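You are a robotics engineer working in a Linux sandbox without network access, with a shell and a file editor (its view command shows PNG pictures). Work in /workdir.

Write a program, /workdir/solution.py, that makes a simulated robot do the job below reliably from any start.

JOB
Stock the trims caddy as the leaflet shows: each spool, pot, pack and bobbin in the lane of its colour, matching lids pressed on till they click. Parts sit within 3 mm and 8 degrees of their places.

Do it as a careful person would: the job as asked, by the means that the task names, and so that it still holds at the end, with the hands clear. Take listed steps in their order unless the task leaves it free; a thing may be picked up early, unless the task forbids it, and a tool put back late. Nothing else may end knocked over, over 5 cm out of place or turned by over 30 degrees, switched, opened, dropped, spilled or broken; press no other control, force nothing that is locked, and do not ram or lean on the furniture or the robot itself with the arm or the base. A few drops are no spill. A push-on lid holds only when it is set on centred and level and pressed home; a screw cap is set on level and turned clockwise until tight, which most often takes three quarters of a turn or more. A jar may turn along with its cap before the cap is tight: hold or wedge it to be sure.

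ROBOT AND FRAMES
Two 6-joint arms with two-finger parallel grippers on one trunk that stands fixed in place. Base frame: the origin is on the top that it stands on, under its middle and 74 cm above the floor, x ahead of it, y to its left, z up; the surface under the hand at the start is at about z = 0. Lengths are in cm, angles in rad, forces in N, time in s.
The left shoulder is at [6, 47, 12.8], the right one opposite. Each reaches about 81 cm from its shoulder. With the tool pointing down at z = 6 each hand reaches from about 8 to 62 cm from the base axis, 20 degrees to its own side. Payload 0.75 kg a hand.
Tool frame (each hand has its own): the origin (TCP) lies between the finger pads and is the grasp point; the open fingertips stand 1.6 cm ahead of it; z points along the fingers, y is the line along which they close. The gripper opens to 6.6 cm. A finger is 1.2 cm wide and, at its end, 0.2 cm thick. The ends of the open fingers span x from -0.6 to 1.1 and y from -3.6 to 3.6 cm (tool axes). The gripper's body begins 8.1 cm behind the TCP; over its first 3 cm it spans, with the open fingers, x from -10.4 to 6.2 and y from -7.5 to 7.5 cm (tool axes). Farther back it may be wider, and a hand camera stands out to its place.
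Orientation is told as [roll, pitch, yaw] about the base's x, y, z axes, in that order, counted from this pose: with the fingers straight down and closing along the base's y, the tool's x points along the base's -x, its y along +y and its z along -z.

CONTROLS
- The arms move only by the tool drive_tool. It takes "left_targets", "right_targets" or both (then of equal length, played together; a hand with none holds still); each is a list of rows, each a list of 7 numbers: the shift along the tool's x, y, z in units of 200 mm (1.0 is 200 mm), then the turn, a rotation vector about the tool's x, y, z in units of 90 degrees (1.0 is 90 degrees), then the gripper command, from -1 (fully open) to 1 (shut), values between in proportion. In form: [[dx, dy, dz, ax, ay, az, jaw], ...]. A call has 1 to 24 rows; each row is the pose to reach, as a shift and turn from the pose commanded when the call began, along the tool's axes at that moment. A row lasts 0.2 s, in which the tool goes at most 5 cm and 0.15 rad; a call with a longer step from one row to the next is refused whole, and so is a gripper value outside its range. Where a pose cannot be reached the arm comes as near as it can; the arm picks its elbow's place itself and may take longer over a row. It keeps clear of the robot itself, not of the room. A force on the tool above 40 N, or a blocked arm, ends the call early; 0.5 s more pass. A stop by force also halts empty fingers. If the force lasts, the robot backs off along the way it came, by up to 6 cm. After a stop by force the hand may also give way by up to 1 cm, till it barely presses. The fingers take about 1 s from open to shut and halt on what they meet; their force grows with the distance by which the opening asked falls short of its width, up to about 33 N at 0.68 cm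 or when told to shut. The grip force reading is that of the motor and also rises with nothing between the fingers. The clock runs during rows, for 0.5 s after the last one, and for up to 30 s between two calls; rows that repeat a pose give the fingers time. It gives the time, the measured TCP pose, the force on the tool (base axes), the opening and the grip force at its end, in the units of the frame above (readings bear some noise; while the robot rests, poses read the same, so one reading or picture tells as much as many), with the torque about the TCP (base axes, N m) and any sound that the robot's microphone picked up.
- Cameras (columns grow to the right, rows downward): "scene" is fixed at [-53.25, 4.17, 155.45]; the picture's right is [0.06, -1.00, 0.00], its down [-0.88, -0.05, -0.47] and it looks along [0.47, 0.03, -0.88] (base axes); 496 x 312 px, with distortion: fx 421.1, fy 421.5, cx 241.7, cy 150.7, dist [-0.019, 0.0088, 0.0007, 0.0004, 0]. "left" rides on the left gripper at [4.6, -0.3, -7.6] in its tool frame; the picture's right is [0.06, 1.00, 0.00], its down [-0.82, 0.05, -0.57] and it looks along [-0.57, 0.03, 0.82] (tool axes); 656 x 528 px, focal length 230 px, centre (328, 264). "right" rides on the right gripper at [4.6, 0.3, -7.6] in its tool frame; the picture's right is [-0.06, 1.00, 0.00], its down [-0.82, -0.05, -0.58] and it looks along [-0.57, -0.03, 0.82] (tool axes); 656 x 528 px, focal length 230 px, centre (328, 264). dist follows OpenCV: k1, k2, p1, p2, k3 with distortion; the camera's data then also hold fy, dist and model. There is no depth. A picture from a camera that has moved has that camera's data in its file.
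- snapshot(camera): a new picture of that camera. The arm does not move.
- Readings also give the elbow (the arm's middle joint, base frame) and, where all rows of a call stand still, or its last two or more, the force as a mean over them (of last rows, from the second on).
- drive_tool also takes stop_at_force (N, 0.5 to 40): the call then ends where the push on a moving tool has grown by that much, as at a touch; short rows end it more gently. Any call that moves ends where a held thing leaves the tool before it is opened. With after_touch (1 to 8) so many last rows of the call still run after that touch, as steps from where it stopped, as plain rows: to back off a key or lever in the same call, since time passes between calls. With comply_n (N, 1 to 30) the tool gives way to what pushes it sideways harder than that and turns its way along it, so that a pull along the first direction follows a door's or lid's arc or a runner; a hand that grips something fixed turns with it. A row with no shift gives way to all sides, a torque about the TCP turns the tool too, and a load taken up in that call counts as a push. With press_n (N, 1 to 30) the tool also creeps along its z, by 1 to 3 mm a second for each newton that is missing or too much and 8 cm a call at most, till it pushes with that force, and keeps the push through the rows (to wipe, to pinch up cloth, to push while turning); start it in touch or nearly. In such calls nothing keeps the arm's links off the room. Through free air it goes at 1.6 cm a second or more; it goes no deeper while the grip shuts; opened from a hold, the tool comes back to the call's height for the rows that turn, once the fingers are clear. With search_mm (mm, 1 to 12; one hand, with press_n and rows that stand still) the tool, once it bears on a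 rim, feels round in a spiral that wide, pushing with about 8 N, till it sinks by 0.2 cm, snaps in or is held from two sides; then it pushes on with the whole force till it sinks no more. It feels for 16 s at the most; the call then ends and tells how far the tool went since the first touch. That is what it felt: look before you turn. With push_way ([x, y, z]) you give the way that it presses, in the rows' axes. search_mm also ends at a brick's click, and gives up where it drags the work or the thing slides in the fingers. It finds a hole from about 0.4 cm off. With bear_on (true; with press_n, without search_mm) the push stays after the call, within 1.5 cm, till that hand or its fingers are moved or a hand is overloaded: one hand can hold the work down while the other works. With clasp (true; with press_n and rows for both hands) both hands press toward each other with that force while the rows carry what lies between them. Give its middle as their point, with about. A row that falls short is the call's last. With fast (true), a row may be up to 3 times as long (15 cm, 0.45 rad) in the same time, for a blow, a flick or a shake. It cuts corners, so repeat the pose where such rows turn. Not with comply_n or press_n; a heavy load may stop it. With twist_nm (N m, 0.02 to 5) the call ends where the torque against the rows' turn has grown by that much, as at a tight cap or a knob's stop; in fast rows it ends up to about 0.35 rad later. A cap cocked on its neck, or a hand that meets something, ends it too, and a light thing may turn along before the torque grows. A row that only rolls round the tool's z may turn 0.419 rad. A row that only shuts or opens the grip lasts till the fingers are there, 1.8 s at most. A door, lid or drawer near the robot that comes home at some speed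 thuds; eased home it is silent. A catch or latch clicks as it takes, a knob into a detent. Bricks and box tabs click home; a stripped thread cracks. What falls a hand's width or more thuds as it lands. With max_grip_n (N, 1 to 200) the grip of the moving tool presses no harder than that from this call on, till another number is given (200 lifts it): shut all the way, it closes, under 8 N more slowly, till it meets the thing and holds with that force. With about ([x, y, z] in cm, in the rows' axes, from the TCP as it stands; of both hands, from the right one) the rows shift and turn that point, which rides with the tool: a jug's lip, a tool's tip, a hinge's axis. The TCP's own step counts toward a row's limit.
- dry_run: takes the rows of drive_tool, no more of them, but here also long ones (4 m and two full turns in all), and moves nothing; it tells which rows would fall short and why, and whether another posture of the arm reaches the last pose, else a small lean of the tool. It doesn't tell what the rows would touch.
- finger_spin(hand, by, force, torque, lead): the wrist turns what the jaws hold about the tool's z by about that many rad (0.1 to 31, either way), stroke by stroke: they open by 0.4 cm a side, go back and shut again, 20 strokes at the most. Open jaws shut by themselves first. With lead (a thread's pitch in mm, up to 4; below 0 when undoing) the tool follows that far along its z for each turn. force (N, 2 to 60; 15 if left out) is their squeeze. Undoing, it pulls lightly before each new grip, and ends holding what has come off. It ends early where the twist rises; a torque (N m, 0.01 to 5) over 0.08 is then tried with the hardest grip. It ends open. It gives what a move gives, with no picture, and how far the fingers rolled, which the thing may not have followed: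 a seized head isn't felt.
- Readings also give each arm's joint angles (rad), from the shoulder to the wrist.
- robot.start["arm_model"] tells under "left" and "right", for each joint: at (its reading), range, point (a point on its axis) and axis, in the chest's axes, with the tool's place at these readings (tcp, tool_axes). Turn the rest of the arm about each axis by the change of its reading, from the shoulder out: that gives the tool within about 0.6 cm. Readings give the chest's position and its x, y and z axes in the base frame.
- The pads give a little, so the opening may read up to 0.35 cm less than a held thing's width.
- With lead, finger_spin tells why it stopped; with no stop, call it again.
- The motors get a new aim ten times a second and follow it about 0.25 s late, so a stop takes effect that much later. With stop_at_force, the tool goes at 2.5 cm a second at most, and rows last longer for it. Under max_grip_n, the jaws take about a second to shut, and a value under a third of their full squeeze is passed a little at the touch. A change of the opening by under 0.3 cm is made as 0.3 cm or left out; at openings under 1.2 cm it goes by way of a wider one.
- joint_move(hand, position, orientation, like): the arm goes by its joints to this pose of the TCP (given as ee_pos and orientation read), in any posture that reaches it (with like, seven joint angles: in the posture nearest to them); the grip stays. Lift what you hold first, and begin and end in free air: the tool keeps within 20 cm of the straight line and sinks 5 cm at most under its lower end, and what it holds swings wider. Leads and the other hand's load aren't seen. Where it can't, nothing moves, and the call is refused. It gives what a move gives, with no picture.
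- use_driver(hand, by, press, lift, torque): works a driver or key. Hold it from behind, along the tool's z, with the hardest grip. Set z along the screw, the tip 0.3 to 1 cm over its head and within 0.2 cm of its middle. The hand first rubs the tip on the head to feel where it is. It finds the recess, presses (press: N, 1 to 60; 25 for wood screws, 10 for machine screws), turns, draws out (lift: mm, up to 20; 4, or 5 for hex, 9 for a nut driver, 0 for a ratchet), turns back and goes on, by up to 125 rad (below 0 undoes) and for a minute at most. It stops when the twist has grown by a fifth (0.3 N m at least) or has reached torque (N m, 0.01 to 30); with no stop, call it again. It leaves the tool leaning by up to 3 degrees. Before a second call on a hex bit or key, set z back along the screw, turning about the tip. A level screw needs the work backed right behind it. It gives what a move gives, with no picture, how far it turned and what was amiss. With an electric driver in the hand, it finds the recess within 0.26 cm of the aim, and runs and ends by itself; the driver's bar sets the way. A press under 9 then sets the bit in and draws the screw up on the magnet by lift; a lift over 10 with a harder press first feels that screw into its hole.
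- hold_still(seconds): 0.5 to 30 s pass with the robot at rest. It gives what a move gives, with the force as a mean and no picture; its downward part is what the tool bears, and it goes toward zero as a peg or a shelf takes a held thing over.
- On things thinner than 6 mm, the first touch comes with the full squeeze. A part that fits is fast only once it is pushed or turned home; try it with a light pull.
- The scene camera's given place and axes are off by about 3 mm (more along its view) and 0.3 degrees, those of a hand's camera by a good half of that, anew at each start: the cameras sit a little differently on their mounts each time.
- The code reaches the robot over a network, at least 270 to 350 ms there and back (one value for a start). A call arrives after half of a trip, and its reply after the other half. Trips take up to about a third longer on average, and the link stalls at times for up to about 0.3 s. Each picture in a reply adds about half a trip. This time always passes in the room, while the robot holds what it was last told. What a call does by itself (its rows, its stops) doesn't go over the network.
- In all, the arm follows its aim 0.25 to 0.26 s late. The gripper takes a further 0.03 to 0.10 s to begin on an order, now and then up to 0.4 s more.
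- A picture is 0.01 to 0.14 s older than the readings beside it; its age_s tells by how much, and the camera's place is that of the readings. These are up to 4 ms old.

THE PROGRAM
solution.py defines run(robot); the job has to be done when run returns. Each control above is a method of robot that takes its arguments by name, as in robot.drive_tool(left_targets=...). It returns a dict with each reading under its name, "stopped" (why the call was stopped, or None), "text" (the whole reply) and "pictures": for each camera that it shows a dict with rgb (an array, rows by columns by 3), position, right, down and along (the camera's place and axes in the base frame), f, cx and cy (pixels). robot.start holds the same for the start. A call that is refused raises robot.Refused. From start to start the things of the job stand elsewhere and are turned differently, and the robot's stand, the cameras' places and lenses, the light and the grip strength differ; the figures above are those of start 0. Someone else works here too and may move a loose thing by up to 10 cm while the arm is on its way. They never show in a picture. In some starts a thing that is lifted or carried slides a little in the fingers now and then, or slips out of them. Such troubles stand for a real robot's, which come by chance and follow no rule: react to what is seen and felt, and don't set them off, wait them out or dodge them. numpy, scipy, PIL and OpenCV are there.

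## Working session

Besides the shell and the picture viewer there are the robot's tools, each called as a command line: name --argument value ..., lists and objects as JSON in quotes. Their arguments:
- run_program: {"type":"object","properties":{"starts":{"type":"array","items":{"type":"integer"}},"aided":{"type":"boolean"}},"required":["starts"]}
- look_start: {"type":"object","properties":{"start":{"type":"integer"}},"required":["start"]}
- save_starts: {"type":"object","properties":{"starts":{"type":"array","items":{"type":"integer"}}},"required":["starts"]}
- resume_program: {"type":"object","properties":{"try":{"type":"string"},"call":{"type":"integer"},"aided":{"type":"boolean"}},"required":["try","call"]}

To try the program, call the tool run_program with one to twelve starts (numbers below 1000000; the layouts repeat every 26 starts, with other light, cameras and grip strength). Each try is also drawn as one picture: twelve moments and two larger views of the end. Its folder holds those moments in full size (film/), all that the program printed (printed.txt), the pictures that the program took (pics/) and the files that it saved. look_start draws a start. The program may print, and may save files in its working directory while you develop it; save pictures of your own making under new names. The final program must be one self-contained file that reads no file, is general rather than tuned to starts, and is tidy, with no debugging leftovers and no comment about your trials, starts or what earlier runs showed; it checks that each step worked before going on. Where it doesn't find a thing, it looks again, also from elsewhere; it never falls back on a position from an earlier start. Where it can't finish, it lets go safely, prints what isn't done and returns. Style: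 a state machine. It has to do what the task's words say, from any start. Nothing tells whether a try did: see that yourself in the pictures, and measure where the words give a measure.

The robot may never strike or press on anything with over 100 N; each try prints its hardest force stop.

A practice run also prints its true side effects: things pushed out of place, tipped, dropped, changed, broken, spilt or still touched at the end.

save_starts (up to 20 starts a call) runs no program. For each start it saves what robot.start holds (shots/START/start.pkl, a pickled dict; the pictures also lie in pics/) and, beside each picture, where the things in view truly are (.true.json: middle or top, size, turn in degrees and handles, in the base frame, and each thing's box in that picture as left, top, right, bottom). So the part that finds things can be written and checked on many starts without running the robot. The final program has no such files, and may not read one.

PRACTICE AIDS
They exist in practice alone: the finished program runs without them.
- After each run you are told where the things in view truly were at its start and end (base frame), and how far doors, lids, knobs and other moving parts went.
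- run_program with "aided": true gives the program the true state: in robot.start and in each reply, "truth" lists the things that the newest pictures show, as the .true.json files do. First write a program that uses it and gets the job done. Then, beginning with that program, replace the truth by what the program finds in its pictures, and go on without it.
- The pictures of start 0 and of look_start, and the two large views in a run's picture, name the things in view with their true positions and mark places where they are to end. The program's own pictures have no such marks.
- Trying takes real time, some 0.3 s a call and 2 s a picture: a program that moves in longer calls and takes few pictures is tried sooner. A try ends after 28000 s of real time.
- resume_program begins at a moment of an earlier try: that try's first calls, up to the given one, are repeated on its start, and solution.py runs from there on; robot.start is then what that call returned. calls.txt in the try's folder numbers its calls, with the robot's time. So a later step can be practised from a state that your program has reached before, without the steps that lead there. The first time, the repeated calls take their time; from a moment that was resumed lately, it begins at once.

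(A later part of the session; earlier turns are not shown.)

View /workdir/v/a.png

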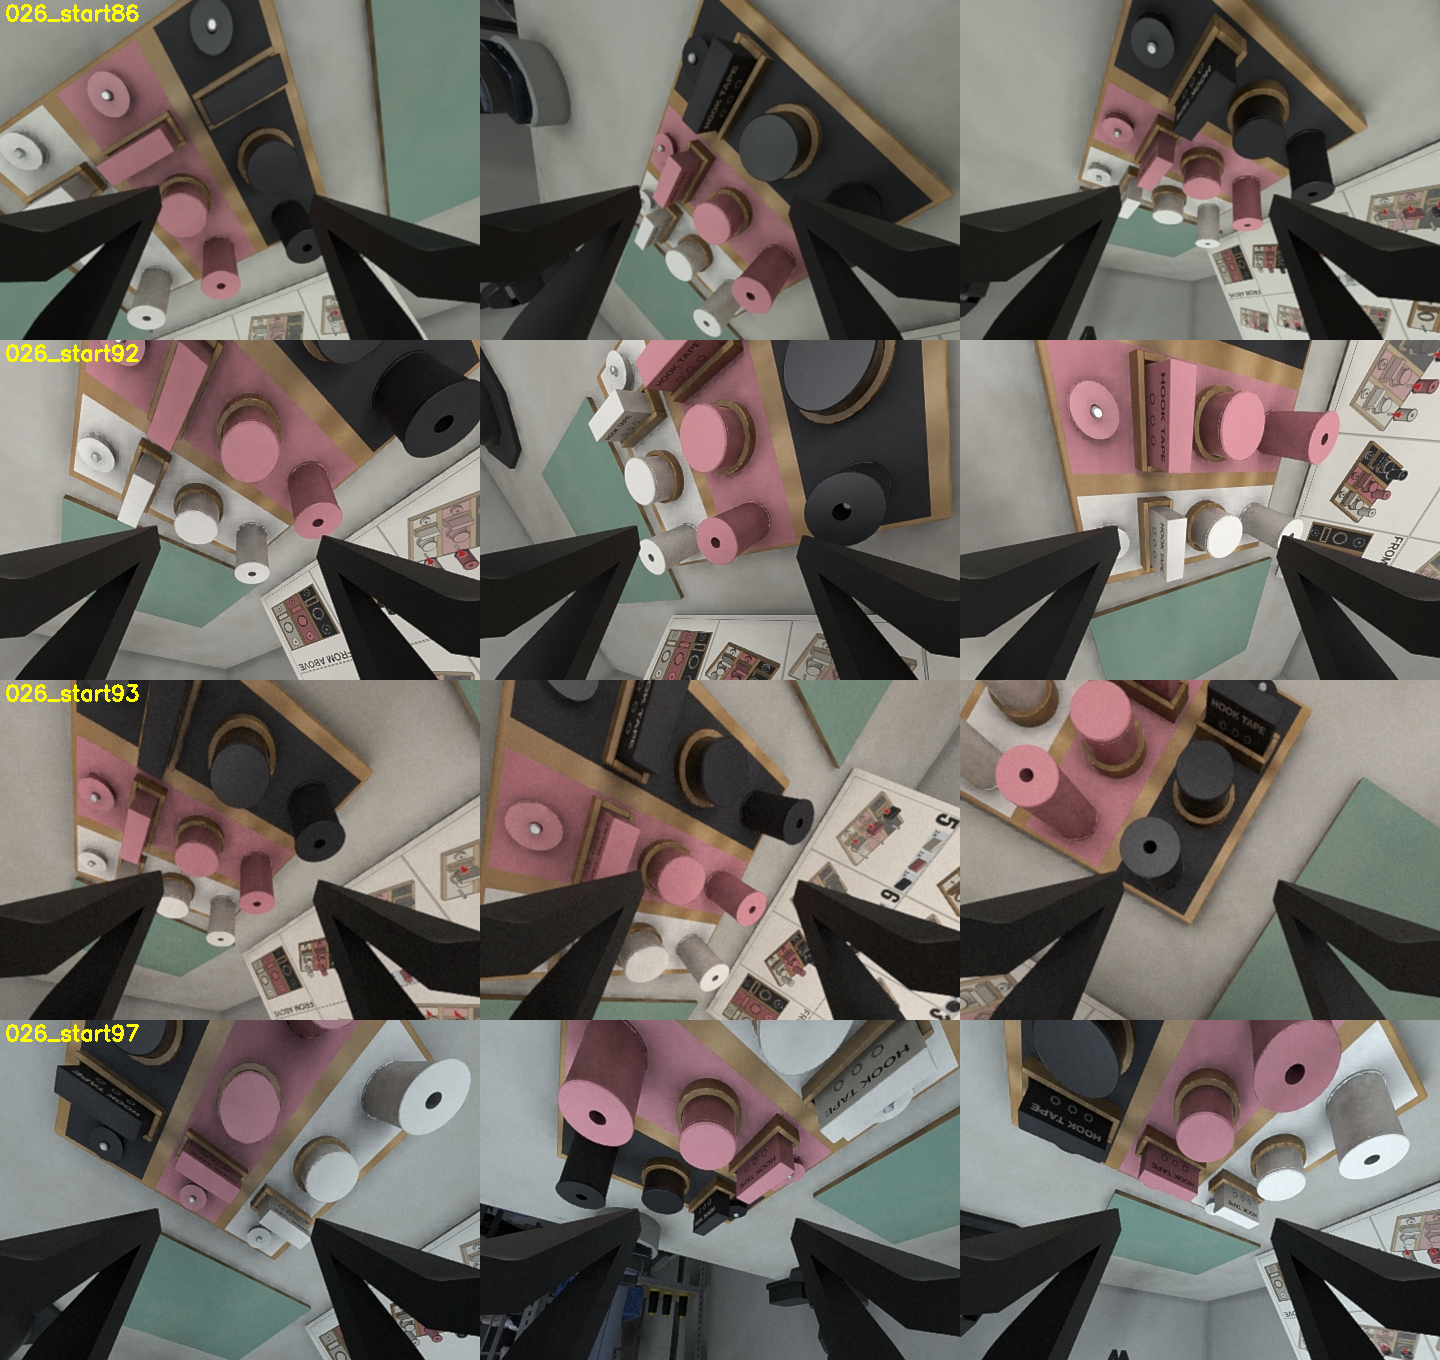

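run_program --starts '[98,99,100,101,102,103,104,105,106,107,108,109]'

```text
start 98: the program ran to its end; ended at 1329 s after 681 calls; force stops 0; side effects: none; picture: runs/027_start98/film.png
truly, at the start (base frame, cm): trims caddy middle [33.5, -0.3, 2.9], turned -87.0 degrees; black trims spool middle [33.0, 16.4, 3.7], turned 176.0 degrees; black hook tape pack middle [49.4, 34.8, 2.1], turned -86.0 degrees; black plastic bobbin middle [15.4, -29.4, 0.5], turned -78.0 degrees; pink trims spool middle [40.3, 33.4, 3.7], turned 46.0 degrees; pink ring pot middle [44.0, -20.8, 2.5], turned 90.0 degrees; pink hook tape pack middle [31.1, 26.9, 2.9], turned -110.0 degrees; pink plastic bobbin middle [24.4, -21.3, 1.3], turned -11.0 degrees; white trims spool middle [47.4, 27.1, 3.7], turned -103.0 degrees; white ring pot middle [44.0, -28.0, 2.5], turned 90.0 degrees; white hook tape pack middle [24.4, 40.7, 0.8], turned 36.0 degrees; white plastic bobbin middle [21.2, -30.8, 1.0], turned 144.0 degrees; black pot lid middle [35.5, -28.0, 1.3], turned 90.0 degrees; pink pot lid middle [33.5, -37.3, 1.3], turned -70.0 degrees; white pot lid middle [36.6, -20.2, 1.3], turned 58.0 degrees; pot board middle [35.5, -28.0, 0.4], turned -90.0 degrees
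truly, at the end (base frame, cm): trims caddy middle [33.5, -0.4, 2.9], turned -87.0 degrees; black trims spool middle [40.6, 8.2, 4.7], turned -177.0 degrees; black ring pot middle [33.8, 7.8, 3.5], turned -145.0 degrees; black hook tape pack middle [28.4, 7.5, 3.9], turned -87.0 degrees; black plastic bobbin middle [24.6, 7.3, 2.3], turned 45.0 degrees; pink trims spool middle [41.0, 0.0, 4.7], turned 14.0 degrees; pink ring pot middle [34.3, -0.4, 3.5], turned 112.0 degrees; pink hook tape pack middle [28.9, -0.6, 3.9], turned -87.0 degrees; pink plastic bobbin middle [25.2, -0.9, 2.3], turned -34.0 degrees; white trims spool middle [41.4, -8.1, 4.7], turned -162.0 degrees; white ring pot middle [34.9, -8.5, 3.5], turned 119.0 degrees; white hook tape pack middle [29.3, -8.8, 3.9], turned -86.0 degrees; white plastic bobbin middle [25.6, -9.0, 2.3], turned 124.0 degrees; black pot lid middle [33.8, 7.8, 4.9], turned 151.0 degrees; pink pot lid middle [34.3, -0.4, 4.9], turned -35.0 degrees; white pot lid middle [34.9, -8.5, 4.9], turned 66.0 degrees
black bobbin: in place
pink bobbin: in place
white bobbin: it is not where it was
white bobbin: in place
black pot: in place
pink pot: in place
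white pot: in place
black lid: in place
pink lid: in place
white lid: in place
black pack: it does not go in
black pack: in place
pink pack: in place
white pack: in place
black spool: in place
pink spool: in place
white spool: in place
black pack: no longer in its place
black pack: in place
The caddy is stocked.

start 99: the program ran to its end; ended at 985 s after 488 calls; force stops 0; side effects: none; picture: runs/027_start99/film.png
truly, at the start (base frame, cm): trims caddy middle [27.6, 0.7, 2.9], turned 3.0 degrees; black trims spool middle [46.8, 28.6, 3.7], turned 21.0 degrees; black ring pot middle [47.7, -33.7, 2.5], turned -173.0 degrees; black hook tape pack middle [42.7, 43.7, 2.1], turned -154.0 degrees; black plastic bobbin middle [23.3, -36.4, 1.3], turned -49.0 degrees; pink trims spool middle [42.7, 19.8, 3.7], turned 173.0 degrees; pink ring pot middle [38.7, -17.7, 2.5], turned -88.0 degrees; pink hook tape pack middle [28.1, 43.7, 1.1], turned -24.0 degrees; pink plastic bobbin middle [24.7, -15.9, 0.9], turned 159.0 degrees; white trims spool middle [29.5, 16.2, 2.9], turned -137.0 degrees; white ring pot middle [44.0, -28.0, 2.5], turned 90.0 degrees; white hook tape pack middle [25.6, 27.7, 2.9], turned -173.0 degrees; white plastic bobbin middle [26.2, -26.1, 1.3], turned -33.0 degrees; black pot lid middle [33.7, -28.6, 1.3], turned -145.0 degrees; pink pot lid middle [34.9, -38.1, 1.3], turned 120.0 degrees; white pot lid middle [32.2, -18.6, 1.3], turned 105.0 degrees
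truly, at the end (base frame, cm): trims caddy middle [27.3, 0.3, 2.9], turned 3.0 degrees; black trims spool middle [18.7, 7.3, 4.7], turned -22.0 degrees; black ring pot middle [19.1, 0.6, 3.5], turned -95.0 degrees; black hook tape pack middle [19.3, -4.7, 3.9], turned -177.0 degrees; pink trims spool middle [26.8, 7.7, 4.7], turned 157.0 degrees; pink ring pot middle [27.3, 1.1, 3.5], turned -73.0 degrees; pink hook tape pack middle [27.5, -4.4, 3.9], turned -177.0 degrees; white trims spool middle [35.1, 8.2, 4.7], turned -134.0 degrees; white ring pot middle [35.4, 1.5, 3.5], turned 130.0 degrees; white hook tape pack middle [35.6, -3.9, 3.9], turned -177.0 degrees; white plastic bobbin middle [36.0, -7.7, 2.3], turned 3.0 degrees; black pot lid middle [19.1, 0.6, 4.9], turned -104.0 degrees; pink pot lid middle [27.3, 1.1, 4.9], turned 172.0 degrees; white pot lid middle [35.4, 1.5, 4.9], turned 122.0 degrees; pink sleep shorts middle [33.9, 56.0, 3.2], its own corners (two of the hem, then the upper outer ends) [[37.9, 60.9, 0.1], [26.9, 58.9, 0.1], [25.2, 61.1, 2.5], [38.2, 65.2, 0.5]], the middle of its top edge [25.4, 56.8, 4.5], 20% lying open; spool board middle [35.5, 29.5, 0.4], turned -90.0 degrees
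black bobbin: in place
pink bobbin: in place
white bobbin: in place
black pot: in place
pink pot: in place
white pot: in place
black lid: in place
pink lid: in place
white lid: in place
black pack: in place
pink pack: in place
white pack: in place
black spool: in place
pink spool: in place
white spool: in place
The caddy is stocked.

start 100: the program ran to its end; ended at 1006 s after 502 calls; force stops 0; side effects: none; picture: runs/027_start100/film.png
truly, at the start (base frame, cm): trims caddy middle [26.0, -0.2, 2.9], turned 1.0 degrees; black trims spool middle [26.3, 20.6, 3.7], turned -164.0 degrees; black ring pot middle [41.3, -28.9, 2.5], turned -60.0 degrees; black hook tape pack middle [43.7, 15.0, 2.1], turned 123.0 degrees; black plastic bobbin middle [17.0, -34.6, 0.5], turned 108.0 degrees; pink trims spool middle [44.5, 43.1, 2.9], turned 95.0 degrees; pink ring pot middle [43.9, -21.8, 2.5], turned 91.0 degrees; pink hook tape pack middle [24.1, 27.3, 2.9], turned -161.0 degrees; pink plastic bobbin middle [45.7, -16.9, 0.9], turned 179.0 degrees; white trims spool middle [33.9, 36.0, 3.7], turned 60.0 degrees; white ring pot middle [37.4, -37.7, 2.5], turned -176.0 degrees; white hook tape pack middle [24.9, 44.0, 0.9], turned 145.0 degrees; white plastic bobbin middle [21.3, -28.2, 1.0], turned 155.0 degrees; black pot lid middle [49.8, -37.7, 1.2], turned -96.0 degrees; pink pot lid middle [21.5, -18.8, 1.0], turned 77.0 degrees; white pot lid middle [36.4, -17.8, 1.2], turned -58.0 degrees
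truly, at the end (base frame, cm): trims caddy middle [26.0, -0.3, 2.9], turned 1.0 degrees; black trims spool middle [17.7, 7.0, 4.7], turned 164.0 degrees; black ring pot middle [17.8, 0.4, 3.5], turned -12.0 degrees; black hook tape pack middle [17.9, -5.1, 3.9], turned -179.0 degrees; black plastic bobbin middle [18.0, -8.9, 2.3], turned 153.0 degrees; pink trims spool middle [25.9, 7.2, 4.7], turned 39.0 degrees; pink ring pot middle [26.1, 0.6, 3.5], turned 113.0 degrees; pink hook tape pack middle [26.2, -4.8, 3.9], turned -179.0 degrees; pink plastic bobbin middle [26.2, -8.6, 2.3], turned 168.0 degrees; white trims spool middle [34.1, 7.4, 4.7], turned 36.0 degrees; white ring pot middle [34.3, 0.7, 3.5], turned -126.0 degrees; white hook tape pack middle [34.3, -4.8, 3.9], turned -179.0 degrees; white plastic bobbin middle [34.5, -8.5, 2.3], turned -132.0 degrees; black pot lid middle [17.8, 0.4, 4.9], turned -4.0 degrees; pink pot lid middle [26.1, 0.6, 4.9], turned 13.0 degrees; white pot lid middle [34.3, 0.7, 4.9], turned -75.0 degrees
black bobbin: in place
pink bobbin: in place
white bobbin: in place
black pot: in place
pink pot: in place
white pot: in place
black lid: in place
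pink lid: in place
white lid: in place
black pack: in place
pink pack: in place
white pack: in place
black spool: in place
pink spool: in place
white spool: in place
The caddy is stocked.

start 101: the program ran to its end; ended at 1038 s after 509 calls; force stops 0; side effects: none; picture: runs/027_start101/film.png
truly, at the start (base frame, cm): trims caddy middle [33.2, 0.8, 2.9], turned -173.0 degrees; black trims spool middle [26.9, 13.7, 2.5], turned 180.0 degrees; black ring pot middle [45.8, -38.2, 2.5], turned -124.0 degrees; black hook tape pack middle [38.9, 37.7, 2.9], turned 19.0 degrees; black plastic bobbin middle [23.5, -37.1, 1.3], turned -66.0 degrees; pink trims spool middle [49.0, 28.9, 3.7], turned -125.0 degrees; pink ring pot middle [43.4, -19.3, 2.5], turned 28.0 degrees; pink hook tape pack middle [28.9, 29.3, 2.9], turned -176.0 degrees; pink plastic bobbin middle [30.4, -28.4, 1.3], turned 104.0 degrees; white trims spool middle [25.7, 22.0, 3.7], turned 175.0 degrees; white ring pot middle [44.0, -29.4, 2.5], turned 86.0 degrees; white hook tape pack middle [27.0, 34.0, 2.9], turned -92.0 degrees; white plastic bobbin middle [22.4, -28.5, 1.3], turned 68.0 degrees; black pot lid middle [38.7, -38.7, 1.3], turned -90.0 degrees; pink pot lid middle [32.5, -38.4, 1.3], turned 71.0 degrees; white pot lid middle [35.3, -19.2, 1.3], turned -58.0 degrees
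truly, at the end (base frame, cm): trims caddy middle [33.2, 0.7, 2.9], turned -173.0 degrees; black trims spool middle [42.3, -5.7, 4.7], turned -145.0 degrees; black ring pot middle [41.4, 0.8, 3.5], turned -88.0 degrees; black hook tape pack middle [40.7, 6.3, 3.9], turned 7.0 degrees; black plastic bobbin middle [40.4, 10.0, 2.3], turned 20.0 degrees; pink trims spool middle [34.0, -6.8, 4.7], turned -160.0 degrees; pink ring pot middle [33.3, -0.1, 3.5], turned 52.0 degrees; pink hook tape pack middle [32.7, 5.3, 3.9], turned -173.0 degrees; pink plastic bobbin middle [32.2, 9.0, 2.3], turned 117.0 degrees; white trims spool middle [25.9, -7.7, 4.7], turned 157.0 degrees; white ring pot middle [25.2, -1.0, 3.5], turned 122.0 degrees; white hook tape pack middle [24.5, 4.4, 3.9], turned -173.0 degrees; white plastic bobbin middle [24.1, 8.1, 2.3], turned 151.0 degrees; black pot lid middle [41.4, 0.8, 4.9], turned -50.0 degrees; pink pot lid middle [33.3, -0.1, 4.9], turned 127.0 degrees; white pot lid middle [25.2, -1.0, 4.9], turned -35.0 degrees
black bobbin: in place
pink bobbin: in place
white bobbin: the fingers met something on the way
white bobbin: in place
black pot: in place
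pink pot: in place
white pot: in place
black lid: in place
pink lid: in place
white lid: in place
black pack: in place
pink pack: in place
white pack: in place
black spool: in place
pink spool: in place
white spool: in place
The caddy is stocked.

start 102: the program ran to its end; ended at 972 s after 494 calls; force stops 0; side effects: none; picture: runs/027_start102/film.png
truly, at the start (base frame, cm): trims caddy middle [34.3, -9.0, 2.9], turned -82.0 degrees; black trims spool middle [48.7, 34.6, 1.7], turned -8.0 degrees; black ring pot middle [44.0, -45.2, 2.5], turned 90.0 degrees; black hook tape pack middle [39.8, 13.7, 2.9], turned -107.0 degrees; black plastic bobbin middle [24.9, -49.7, 1.0], turned 34.0 degrees; pink trims spool middle [25.9, 11.6, 3.7], turned 163.0 degrees; pink ring pot middle [37.9, -33.5, 2.5], turned -98.0 degrees; pink hook tape pack middle [23.9, 18.2, 2.9], turned -165.0 degrees; pink plastic bobbin middle [27.8, -33.5, 1.3], turned 53.0 degrees; white trims spool middle [32.3, 10.1, 3.7], turned -144.0 degrees; white ring pot middle [44.7, -39.1, 2.5], turned -74.0 degrees; white hook tape pack middle [31.9, 24.7, 2.9], turned -53.0 degrees; white plastic bobbin middle [28.9, -39.6, 1.3], turned -169.0 degrees; black pot lid middle [34.4, -42.2, 1.3], turned -27.0 degrees; pink pot lid middle [37.5, -49.5, 1.2], turned -156.0 degrees; white pot lid middle [34.9, -26.5, 1.2], turned -3.0 degrees
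truly, at the end (base frame, cm): trims caddy middle [34.3, -9.0, 2.9], turned -82.0 degrees; black trims spool middle [40.6, 0.2, 4.7], turned -76.0 degrees; black ring pot middle [33.9, -0.8, 3.5], turned 101.0 degrees; black hook tape pack middle [28.6, -1.5, 3.9], turned -82.0 degrees; black plastic bobbin middle [24.9, -2.2, 2.3], turned 152.0 degrees; pink trims spool middle [41.8, -8.0, 4.7], turned 137.0 degrees; pink ring pot middle [35.1, -9.0, 3.5], turned -67.0 degrees; pink hook tape pack middle [29.8, -9.6, 3.9], turned 98.0 degrees; pink plastic bobbin middle [26.1, -10.3, 2.3], turned 42.0 degrees; white trims spool middle [43.0, -16.0, 4.7], turned -169.0 degrees; white ring pot middle [36.4, -17.0, 3.5], turned -42.0 degrees; white hook tape pack middle [30.9, -17.9, 3.9], turned -82.0 degrees; white plastic bobbin middle [27.2, -18.4, 2.3], turned -161.0 degrees; black pot lid middle [33.9, -0.8, 4.9], turned 23.0 degrees; pink pot lid middle [35.1, -9.0, 4.9], turned -10.0 degrees; white pot lid middle [36.4, -17.0, 4.9], turned -44.0 degrees
black bobbin: in place
pink bobbin: in place
white bobbin: in place
black pot: in place
pink pot: in place
white pot: in place
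black lid: in place
pink lid: in place
white lid: in place
black pack: in place
pink pack: in place
white pack: in place
black spool: in place
pink spool: in place
white spool: in place
The caddy is stocked.

start 103: the program ran to its end; ended at 1036 s after 534 calls; force stops 0; side effects: none; picture: runs/027_start103/film.png
truly, at the start (base frame, cm): trims caddy middle [23.6, 2.3, 2.9], turned 178.0 degrees; black trims spool middle [47.6, 44.2, 1.7], turned -3.0 degrees; black ring pot middle [44.0, -35.2, 2.5], turned 90.0 degrees; black hook tape pack middle [34.1, 31.3, 2.9], turned 151.0 degrees; black plastic bobbin middle [24.1, -38.0, 1.3], turned 69.0 degrees; pink trims spool middle [23.9, 19.3, 3.7], turned 32.0 degrees; pink ring pot middle [44.0, -20.8, 2.5], turned 90.0 degrees; pink hook tape pack middle [26.5, 27.1, 2.9], turned 34.0 degrees; white trims spool middle [48.4, 31.4, 3.7], turned -2.0 degrees; white ring pot middle [48.5, -27.8, 2.5], turned -77.0 degrees; white hook tape pack middle [23.8, 40.2, 2.9], turned -34.0 degrees; white plastic bobbin middle [15.5, -27.7, 0.5], turned -25.0 degrees; black pot lid middle [32.6, -27.0, 1.3], turned -40.0 degrees; pink pot lid middle [21.7, -24.1, 1.2], turned -16.0 degrees; white pot lid middle [43.9, -12.5, 0.5], turned -5.0 degrees; spool board middle [35.5, 29.5, 0.4], turned -90.0 degrees
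truly, at the end (base frame, cm): trims caddy middle [23.6, 2.2, 2.9], turned 177.0 degrees; black trims spool middle [31.4, -5.7, 4.7], turned 136.0 degrees; black ring pot middle [31.7, 1.0, 3.5], turned 129.0 degrees; black hook tape pack middle [31.9, 6.3, 3.9], turned 177.0 degrees; black plastic bobbin middle [32.1, 10.2, 2.3], turned -41.0 degrees; pink trims spool middle [23.2, -5.4, 4.7], turned 7.0 degrees; pink hook tape pack middle [23.8, 6.7, 3.9], turned -2.0 degrees; pink plastic bobbin middle [24.0, 10.5, 2.3], turned -165.0 degrees; white trims spool middle [15.0, -5.0, 4.7], turned -65.0 degrees; white ring pot middle [15.4, 1.7, 3.5], turned -13.0 degrees; white hook tape pack middle [15.6, 7.2, 3.9], turned -3.0 degrees; white plastic bobbin middle [15.7, 10.9, 2.3], turned 34.0 degrees; black pot lid middle [31.7, 1.0, 4.9], turned -12.0 degrees; pink pot lid middle [23.6, 1.4, 4.9], turned -15.0 degrees; white pot lid middle [15.4, 1.7, 4.9], turned 32.0 degrees; pink sleep shorts middle [34.0, 56.0, 3.1], its own corners (two of the hem, then the upper outer ends) [[37.9, 60.9, 0.1], [26.9, 58.9, 0.1], [25.2, 61.2, 2.5], [38.2, 65.2, 0.6]], the middle of its top edge [25.4, 56.9, 4.5], 20% lying open
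black bobbin: in place
pink bobbin: in place
white bobbin: in place
black pot: in place
pink pot: in place
white pot: in place
black lid: in place
pink lid: in place
white lid: in place
black pack: in place
pink pack: in place
white pack: in place
black spool: in place
pink spool: in place
white spool: in place
The caddy is stocked.

start 104: the program ran to its end; ended at 890 s after 462 calls; force stops 0; side effects: none; picture: runs/027_start104/film.png
truly, at the start (base frame, cm): trims caddy middle [25.2, 10.7, 2.9], turned -3.0 degrees; black trims spool middle [42.2, 37.6, 3.7], turned 85.0 degrees; black ring pot middle [41.6, -27.8, 2.5], turned 97.0 degrees; black hook tape pack middle [18.3, 29.8, 2.9], turned 25.0 degrees; black plastic bobbin middle [6.4, -22.8, 0.5], turned -129.0 degrees; pink trims spool middle [32.6, 29.6, 3.7], turned 175.0 degrees; pink ring pot middle [39.2, -8.0, 2.1], turned -69.0 degrees; pink hook tape pack middle [23.7, 49.9, 2.9], turned 160.0 degrees; pink plastic bobbin middle [45.0, -18.7, 0.9], turned 78.0 degrees; white trims spool middle [34.9, 48.8, 3.7], turned 110.0 degrees; white ring pot middle [39.0, -20.2, 2.5], turned 88.0 degrees; white hook tape pack middle [18.8, 40.7, 2.9], turned -140.0 degrees; white plastic bobbin middle [20.1, -28.7, 1.3], turned 114.0 degrees; black pot lid middle [30.5, -20.0, 1.3], turned 88.0 degrees; pink pot lid middle [26.9, -27.8, 1.3], turned 102.0 degrees; white pot lid middle [30.7, -12.8, 1.3], turned 88.0 degrees
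truly, at the end (base frame, cm): trims caddy middle [25.2, 10.7, 2.9], turned -3.0 degrees; black trims spool middle [17.3, 18.6, 4.7], turned 35.0 degrees; black ring pot middle [17.0, 11.8, 3.5], turned 139.0 degrees; black hook tape pack middle [16.8, 6.6, 3.9], turned -3.0 degrees; black plastic bobbin middle [16.6, 2.7, 2.3], turned -132.0 degrees; pink trims spool middle [25.5, 18.2, 4.7], turned 153.0 degrees; pink ring pot middle [25.2, 11.4, 3.5], turned -79.0 degrees; pink hook tape pack middle [24.9, 6.0, 3.9], turned 178.0 degrees; pink plastic bobbin middle [24.8, 2.3, 2.3], turned 155.0 degrees; white trims spool middle [33.7, 17.9, 4.7], turned 61.0 degrees; white ring pot middle [33.3, 11.2, 3.5], turned 109.0 degrees; white hook tape pack middle [33.2, 5.8, 3.9], turned 177.0 degrees; white plastic bobbin middle [32.9, 1.9, 2.3], turned 4.0 degrees; black pot lid middle [17.0, 11.8, 4.9], turned 109.0 degrees; pink pot lid middle [25.2, 11.4, 4.9], turned 88.0 degrees; white pot lid middle [33.3, 11.2, 4.9], turned 111.0 degrees
black bobbin: in place
pink bobbin: in place
white bobbin: in place
black pot: in place
pink pot: in place
white pot: in place
black lid: in place
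pink lid: in place
white lid: in place
black pack: in place
pink pack: in place
white pack: in place
black spool: in place
pink spool: in place
white spool: in place
The caddy is stocked.

start 105: the program ran to its end; ended at 1146 s after 569 calls; force stops 0; side effects: none; picture: runs/027_start105/film.png
truly, at the start (base frame, cm): trims caddy middle [27.6, 5.3, 2.9], turned -167.0 degrees; black trims spool middle [37.6, 21.9, 2.9], turned 151.0 degrees; black ring pot middle [48.1, -34.9, 2.2], turned -179.0 degrees; black hook tape pack middle [37.1, 43.7, 2.9], turned -131.0 degrees; black plastic bobbin middle [27.0, -20.2, 1.3], turned -66.0 degrees; pink trims spool middle [44.7, 33.7, 3.7], turned -101.0 degrees; pink ring pot middle [43.0, -11.0, 2.2], turned 95.0 degrees; pink hook tape pack middle [31.7, 31.5, 2.9], turned -103.0 degrees; pink plastic bobbin middle [30.3, -15.4, 1.3], turned -46.0 degrees; white trims spool middle [17.3, 20.9, 1.7], turned -14.0 degrees; white ring pot middle [42.8, -26.4, 2.5], turned 68.0 degrees; white hook tape pack middle [28.4, 40.1, 2.9], turned -145.0 degrees; white plastic bobbin middle [11.5, -25.0, 0.5], turned -86.0 degrees; black pot lid middle [23.9, -14.1, 1.3], turned 34.0 degrees; pink pot lid middle [33.6, -30.5, 1.3], turned 104.0 degrees; white pot lid middle [41.3, -18.2, 1.3], turned 151.0 degrees
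truly, at the end (base frame, cm): trims caddy middle [27.6, 5.3, 2.9], turned -167.0 degrees; black trims spool middle [37.3, -0.2, 4.7], turned 121.0 degrees; black ring pot middle [35.7, 6.4, 3.5], turned -78.0 degrees; black hook tape pack middle [34.6, 11.6, 3.9], turned -167.0 degrees; black plastic bobbin middle [33.6, 15.3, 2.3], turned -7.0 degrees; pink trims spool middle [29.3, -2.0, 4.7], turned -152.0 degrees; pink ring pot middle [27.8, 4.5, 3.5], turned 102.0 degrees; pink hook tape pack middle [26.5, 9.8, 3.9], turned -167.0 degrees; pink plastic bobbin middle [25.6, 13.4, 2.3], turned 29.0 degrees; white trims spool middle [21.3, -3.9, 4.7], turned -66.0 degrees; white ring pot middle [19.7, 2.6, 3.5], turned 122.0 degrees; white hook tape pack middle [18.6, 7.9, 3.9], turned -167.0 degrees; white plastic bobbin middle [17.7, 11.6, 2.3], turned -141.0 degrees; black pot lid middle [35.7, 6.4, 4.9], turned 55.0 degrees; pink pot lid middle [27.8, 4.5, 4.9], turned 140.0 degrees; white pot lid middle [19.7, 2.6, 4.9], turned -172.0 degrees
black bobbin: in place
pink bobbin: in place
white bobbin: in place
black pot: in place
pink pot: in place
white pot: in place
black lid: in place
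pink lid: in place
white lid: in place
black pack: in place
pink pack: in place
white pack: in place
black spool: in place
pink spool: in place
white spool: in place
The caddy is stocked.

start 106: the program ran to its end; ended at 953 s after 488 calls; force stops 0; side effects: none; picture: runs/027_start106/film.png
truly, at the start (base frame, cm): trims caddy middle [27.4, 1.7, 2.9], turned -80.0 degrees; black trims spool middle [43.2, 32.5, 3.7], turned -158.0 degrees; black ring pot middle [47.7, -34.2, 2.5], turned -56.0 degrees; black hook tape pack middle [37.3, 35.8, 2.9], turned -72.0 degrees; black plastic bobbin middle [13.9, -27.6, 0.5], turned 54.0 degrees; pink trims spool middle [38.7, 19.7, 3.7], turned -78.0 degrees; pink ring pot middle [44.0, -20.8, 2.5], turned 90.0 degrees; pink hook tape pack middle [24.3, 26.6, 2.9], turned 67.0 degrees; pink plastic bobbin middle [27.3, -17.7, 1.3], turned -133.0 degrees; white trims spool middle [47.8, 22.7, 3.7], turned 36.0 degrees; white ring pot middle [29.7, -23.1, 2.5], turned 9.0 degrees; white hook tape pack middle [27.6, 37.8, 2.9], turned -121.0 degrees; white plastic bobbin middle [11.8, -33.8, 0.5], turned 49.0 degrees; black pot lid middle [35.5, -28.0, 1.3], turned 90.0 degrees; pink pot lid middle [32.0, -35.2, 1.3], turned -162.0 degrees; white pot lid middle [38.1, -17.5, 1.3], turned -79.0 degrees
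truly, at the end (base frame, cm): trims caddy middle [27.4, 1.6, 2.9], turned -80.0 degrees; black trims spool middle [33.3, 11.0, 4.7], turned 168.0 degrees; black ring pot middle [26.7, 9.8, 3.5], turned -20.0 degrees; black hook tape pack middle [21.5, 8.9, 3.9], turned -79.0 degrees; black plastic bobbin middle [17.7, 8.2, 2.3], turned 3.0 degrees; pink trims spool middle [34.8, 2.9, 4.7], turned -83.0 degrees; pink hook tape pack middle [22.9, 0.8, 3.9], turned 100.0 degrees; pink plastic bobbin middle [19.1, 0.2, 2.3], turned -179.0 degrees; white trims spool middle [36.3, -5.1, 4.7], turned 0.0 degrees; white ring pot middle [29.7, -6.2, 3.5], turned 23.0 degrees; white hook tape pack middle [24.4, -7.3, 3.9], turned 100.0 degrees; white plastic bobbin middle [20.5, -8.0, 2.3], turned -4.0 degrees; black pot lid middle [26.7, 9.8, 4.9], turned 87.0 degrees; pink pot lid middle [28.2, 1.8, 4.9], turned -115.0 degrees; white pot lid middle [29.7, -6.2, 4.9], turned -51.0 degrees; pink sleep shorts middle [33.9, 56.0, 3.2], its own corners (two of the hem, then the upper outer ends) [[37.9, 60.9, 0.1], [26.9, 58.9, 0.1], [25.2, 61.2, 2.5], [38.2, 65.2, 0.5]], the middle of its top edge [25.4, 56.9, 4.5], 19% lying open
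black bobbin: in place
pink bobbin: in place
white bobbin: in place
black pot: in place
pink pot: in place
white pot: in place
black lid: in place
pink lid: in place
white lid: in place
black pack: in place
pink pack: in place
white pack: in place
black spool: in place
pink spool: in place
white spool: in place
The caddy is stocked.

start 107: the program ran to its end; ended at 1121 s after 556 calls; force stops 0; side effects: none; picture: runs/027_start107/film.png
truly, at the start (base frame, cm): trims caddy middle [32.2, -1.8, 2.9], turned -91.0 degrees; black trims spool middle [47.7, 34.6, 3.7], turned -171.0 degrees; black ring pot middle [45.1, -37.6, 2.5], turned -155.0 degrees; black hook tape pack middle [33.9, 43.5, 0.8], turned -178.0 degrees; black plastic bobbin middle [21.2, -27.2, 1.0], turned 57.0 degrees; pink trims spool middle [24.1, 15.5, 2.9], turned -101.0 degrees; pink ring pot middle [44.0, -20.8, 2.5], turned 90.0 degrees; pink hook tape pack middle [32.2, 25.2, 2.9], turned 161.0 degrees; pink plastic bobbin middle [21.6, -21.4, 1.2], turned -175.0 degrees; white trims spool middle [40.4, 15.3, 1.7], turned 159.0 degrees; white ring pot middle [28.4, -18.8, 2.5], turned 41.0 degrees; white hook tape pack middle [24.4, 35.4, 2.9], turned 176.0 degrees; white plastic bobbin middle [22.1, -41.0, 0.5], turned -165.0 degrees; black pot lid middle [43.3, -30.8, 1.3], turned -148.0 degrees; pink pot lid middle [33.1, -27.7, 1.3], turned 175.0 degrees; white pot lid middle [35.5, -20.8, 1.3], turned 90.0 degrees
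truly, at the end (base frame, cm): trims caddy middle [32.2, -1.8, 2.9], turned -91.0 degrees; black trims spool middle [39.8, 6.3, 4.7], turned 152.0 degrees; black ring pot middle [33.2, 6.3, 3.5], turned -111.0 degrees; black hook tape pack middle [27.8, 6.5, 3.9], turned 89.0 degrees; black plastic bobbin middle [23.9, 6.6, 2.3], turned -93.0 degrees; pink trims spool middle [39.7, -2.0, 4.7], turned -101.0 degrees; pink ring pot middle [33.0, -1.7, 3.5], turned 106.0 degrees; pink hook tape pack middle [27.5, -1.6, 3.9], turned 89.0 degrees; pink plastic bobbin middle [23.8, -1.7, 2.3], turned 11.0 degrees; white trims spool middle [39.6, -10.1, 4.7], turned 121.0 degrees; white ring pot middle [32.9, -10.0, 3.5], turned 41.0 degrees; white hook tape pack middle [27.5, -10.0, 3.9], turned -91.0 degrees; white plastic bobbin middle [23.7, -9.8, 2.3], turned 144.0 degrees; black pot lid middle [33.2, 6.3, 4.9], turned -111.0 degrees; pink pot lid middle [33.0, -1.7, 4.9], turned -170.0 degrees; white pot lid middle [32.9, -10.0, 4.9], turned 103.0 degrees
black bobbin: in place
pink bobbin: in place
white bobbin: in place
black pot: in place
pink pot: in place
white pot: in place
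black lid: in place
pink lid: in place
white lid: in place
black pack: in place
pink pack: in place
white pack: in place
black spool: in place
pink spool: in place
white spool: in place
The caddy is stocked.

start 108: the program ran to its end; ended at 776 s after 398 calls; force stops 0; side effects: none; picture: runs/027_start108/film.png
truly, at the start (base frame, cm): trims caddy middle [31.8, -0.8, 2.9], turned -92.0 degrees; black trims spool middle [33.5, 18.9, 3.7], turned -125.0 degrees; black ring pot middle [50.4, -44.4, 2.1], turned -11.0 degrees; black hook tape pack middle [48.6, 11.8, 2.6], turned -66.0 degrees; black plastic bobbin middle [22.2, -39.7, 1.3], turned 9.0 degrees; pink trims spool middle [47.4, 31.2, 3.7], turned -98.0 degrees; pink ring pot middle [44.5, -19.2, 1.7], turned 114.0 degrees; pink hook tape pack middle [25.8, 22.1, 2.9], turned 106.0 degrees; pink plastic bobbin middle [26.7, -22.5, 1.3], turned 167.0 degrees; white trims spool middle [53.3, 20.7, 1.7], turned 84.0 degrees; white ring pot middle [50.4, -33.9, 2.1], turned 112.0 degrees; white hook tape pack middle [32.7, 34.3, 2.9], turned -111.0 degrees; white plastic bobbin middle [30.0, -34.1, 1.3], turned 135.0 degrees; black pot lid middle [36.5, -35.6, 1.3], turned -149.0 degrees; pink pot lid middle [37.1, -43.9, 1.3], turned -105.0 degrees; white pot lid middle [32.0, -23.5, 1.3], turned 171.0 degrees
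truly, at the end (base frame, cm): trims caddy middle [31.8, -0.8, 2.9], turned -92.0 degrees; black trims spool middle [33.5, 18.9, 3.7], turned -125.0 degrees; black ring pot middle [32.9, 7.4, 3.5], turned 50.0 degrees; black hook tape pack middle [27.6, 7.5, 3.9], turned -92.0 degrees; black plastic bobbin middle [23.7, 7.7, 2.3], turned -164.0 degrees; pink trims spool middle [47.4, 31.2, 3.7], turned -98.0 degrees; pink ring pot middle [32.6, -0.9, 3.5], turned 141.0 degrees; pink hook tape pack middle [27.1, -1.0, 4.6], turned 88.0 degrees; pink plastic bobbin middle [23.5, -0.5, 2.3], turned 151.0 degrees; white trims spool middle [53.3, 20.7, 1.7], turned 84.0 degrees; white ring pot middle [32.4, -9.0, 3.5], turned 164.0 degrees; white hook tape pack middle [32.7, 34.3, 2.9], turned -111.0 degrees; black pot lid middle [32.9, 7.4, 4.9], turned -81.0 degrees; pink pot lid middle [32.6, -0.9, 4.9], turned -44.0 degrees; white pot lid middle [32.4, -9.0, 4.9], turned -168.0 degrees; pink sleep shorts middle [33.9, 51.0, 3.2], its own corners (two of the hem, then the upper outer ends) [[37.9, 55.8, 0.1], [26.9, 53.9, 0.1], [25.2, 56.1, 2.5], [38.2, 60.1, 0.5]], the middle of its top edge [25.4, 51.8, 4.5], 19% lying open
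black bobbin: in place
pink bobbin: in place
white bobbin: in place
black pot: in place
pink pot: in place
white pot: in place
black lid: in place
pink lid: in place
white lid: in place
black pack: in place
pink pack: a pose is out of reach
pink pack: there is no clear path
pink pack: there is no clear path
pink pack: there is no clear path
pink pack: there is no clear path
pink pack: there is no clear path
pink pack: there is no clear path
pink pack: there is no clear path
pink pack: there is no clear path
pink pack: there is no clear path
pink pack: there is no clear path
pink pack: there is no clear path
Not done: pink pack, white pack, black spool, pink spool, white spool

start 109: the program ran to its end; ended at 1039 s after 520 calls; force stops 0; side effects: none; picture: runs/027_start109/film.png
truly, at the start (base frame, cm): trims caddy middle [32.0, -0.5, 2.9], turned -90.0 degrees; black trims spool middle [23.7, 16.9, 2.9], turned 171.0 degrees; black ring pot middle [48.1, -40.3, 2.1], turned 46.0 degrees; black hook tape pack middle [31.1, 16.8, 2.6], turned 127.0 degrees; black plastic bobbin middle [24.5, -37.5, 1.3], turned 178.0 degrees; pink trims spool middle [35.9, 27.2, 3.7], turned -102.0 degrees; pink ring pot middle [41.6, -20.2, 2.5], turned 169.0 degrees; pink hook tape pack middle [24.1, 41.0, 2.9], turned -19.0 degrees; pink plastic bobbin middle [26.5, -16.6, 1.2], turned 27.0 degrees; white trims spool middle [48.2, 35.5, 3.7], turned 171.0 degrees; white ring pot middle [42.2, -28.4, 2.5], turned 175.0 degrees; white hook tape pack middle [23.6, 30.2, 2.9], turned 106.0 degrees; white plastic bobbin middle [11.4, -28.6, 0.5], turned -13.0 degrees; black pot lid middle [32.8, -27.3, 1.3], turned 7.0 degrees; pink pot lid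 middle [35.9, -36.9, 1.3], turned -169.0 degrees; white pot lid middle [32.6, -18.4, 1.3], turned -138.0 degrees
truly, at the end (base frame, cm): trims caddy middle [32.0, -0.5, 2.9], turned -90.0 degrees; black trims spool middle [39.5, 7.7, 4.7], turned 177.0 degrees; black ring pot middle [32.8, 7.6, 3.5], turned 147.0 degrees; black hook tape pack middle [27.5, 7.6, 3.9], turned 90.0 degrees; black plastic bobbin middle [23.6, 7.7, 2.3], turned -11.0 degrees; pink trims spool middle [39.4, -0.5, 4.7], turned -132.0 degrees; pink ring pot middle [32.9, -0.4, 3.5], turned -170.0 degrees; pink hook tape pack middle [27.4, -0.5, 3.9], turned -91.0 degrees; pink plastic bobbin middle [23.6, -0.4, 2.3], turned 112.0 degrees; white trims spool middle [39.4, -8.7, 4.7], turned 147.0 degrees; white ring pot middle [32.8, -8.7, 3.5], turned -151.0 degrees; white hook tape pack middle [27.4, -8.8, 3.9], turned 90.0 degrees; white plastic bobbin middle [23.6, -8.7, 2.3], turned -71.0 degrees; black pot lid middle [32.8, 7.6, 4.9], turned 12.0 degrees; pink pot lid middle [32.9, -0.4, 4.9], turned -129.0 degrees; white pot lid middle [32.8, -8.7, 4.9], turned -131.0 degrees
black bobbin: in place
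pink bobbin: in place
white bobbin: in place
black pot: in place
pink pot: in place
white pot: in place
black lid: in place
pink lid: in place
white lid: in place
black pack: in place
pink pack: in place
white pack: in place
black spool: in place
pink spool: in place
white spool: in place
The caddy is stocked.
```

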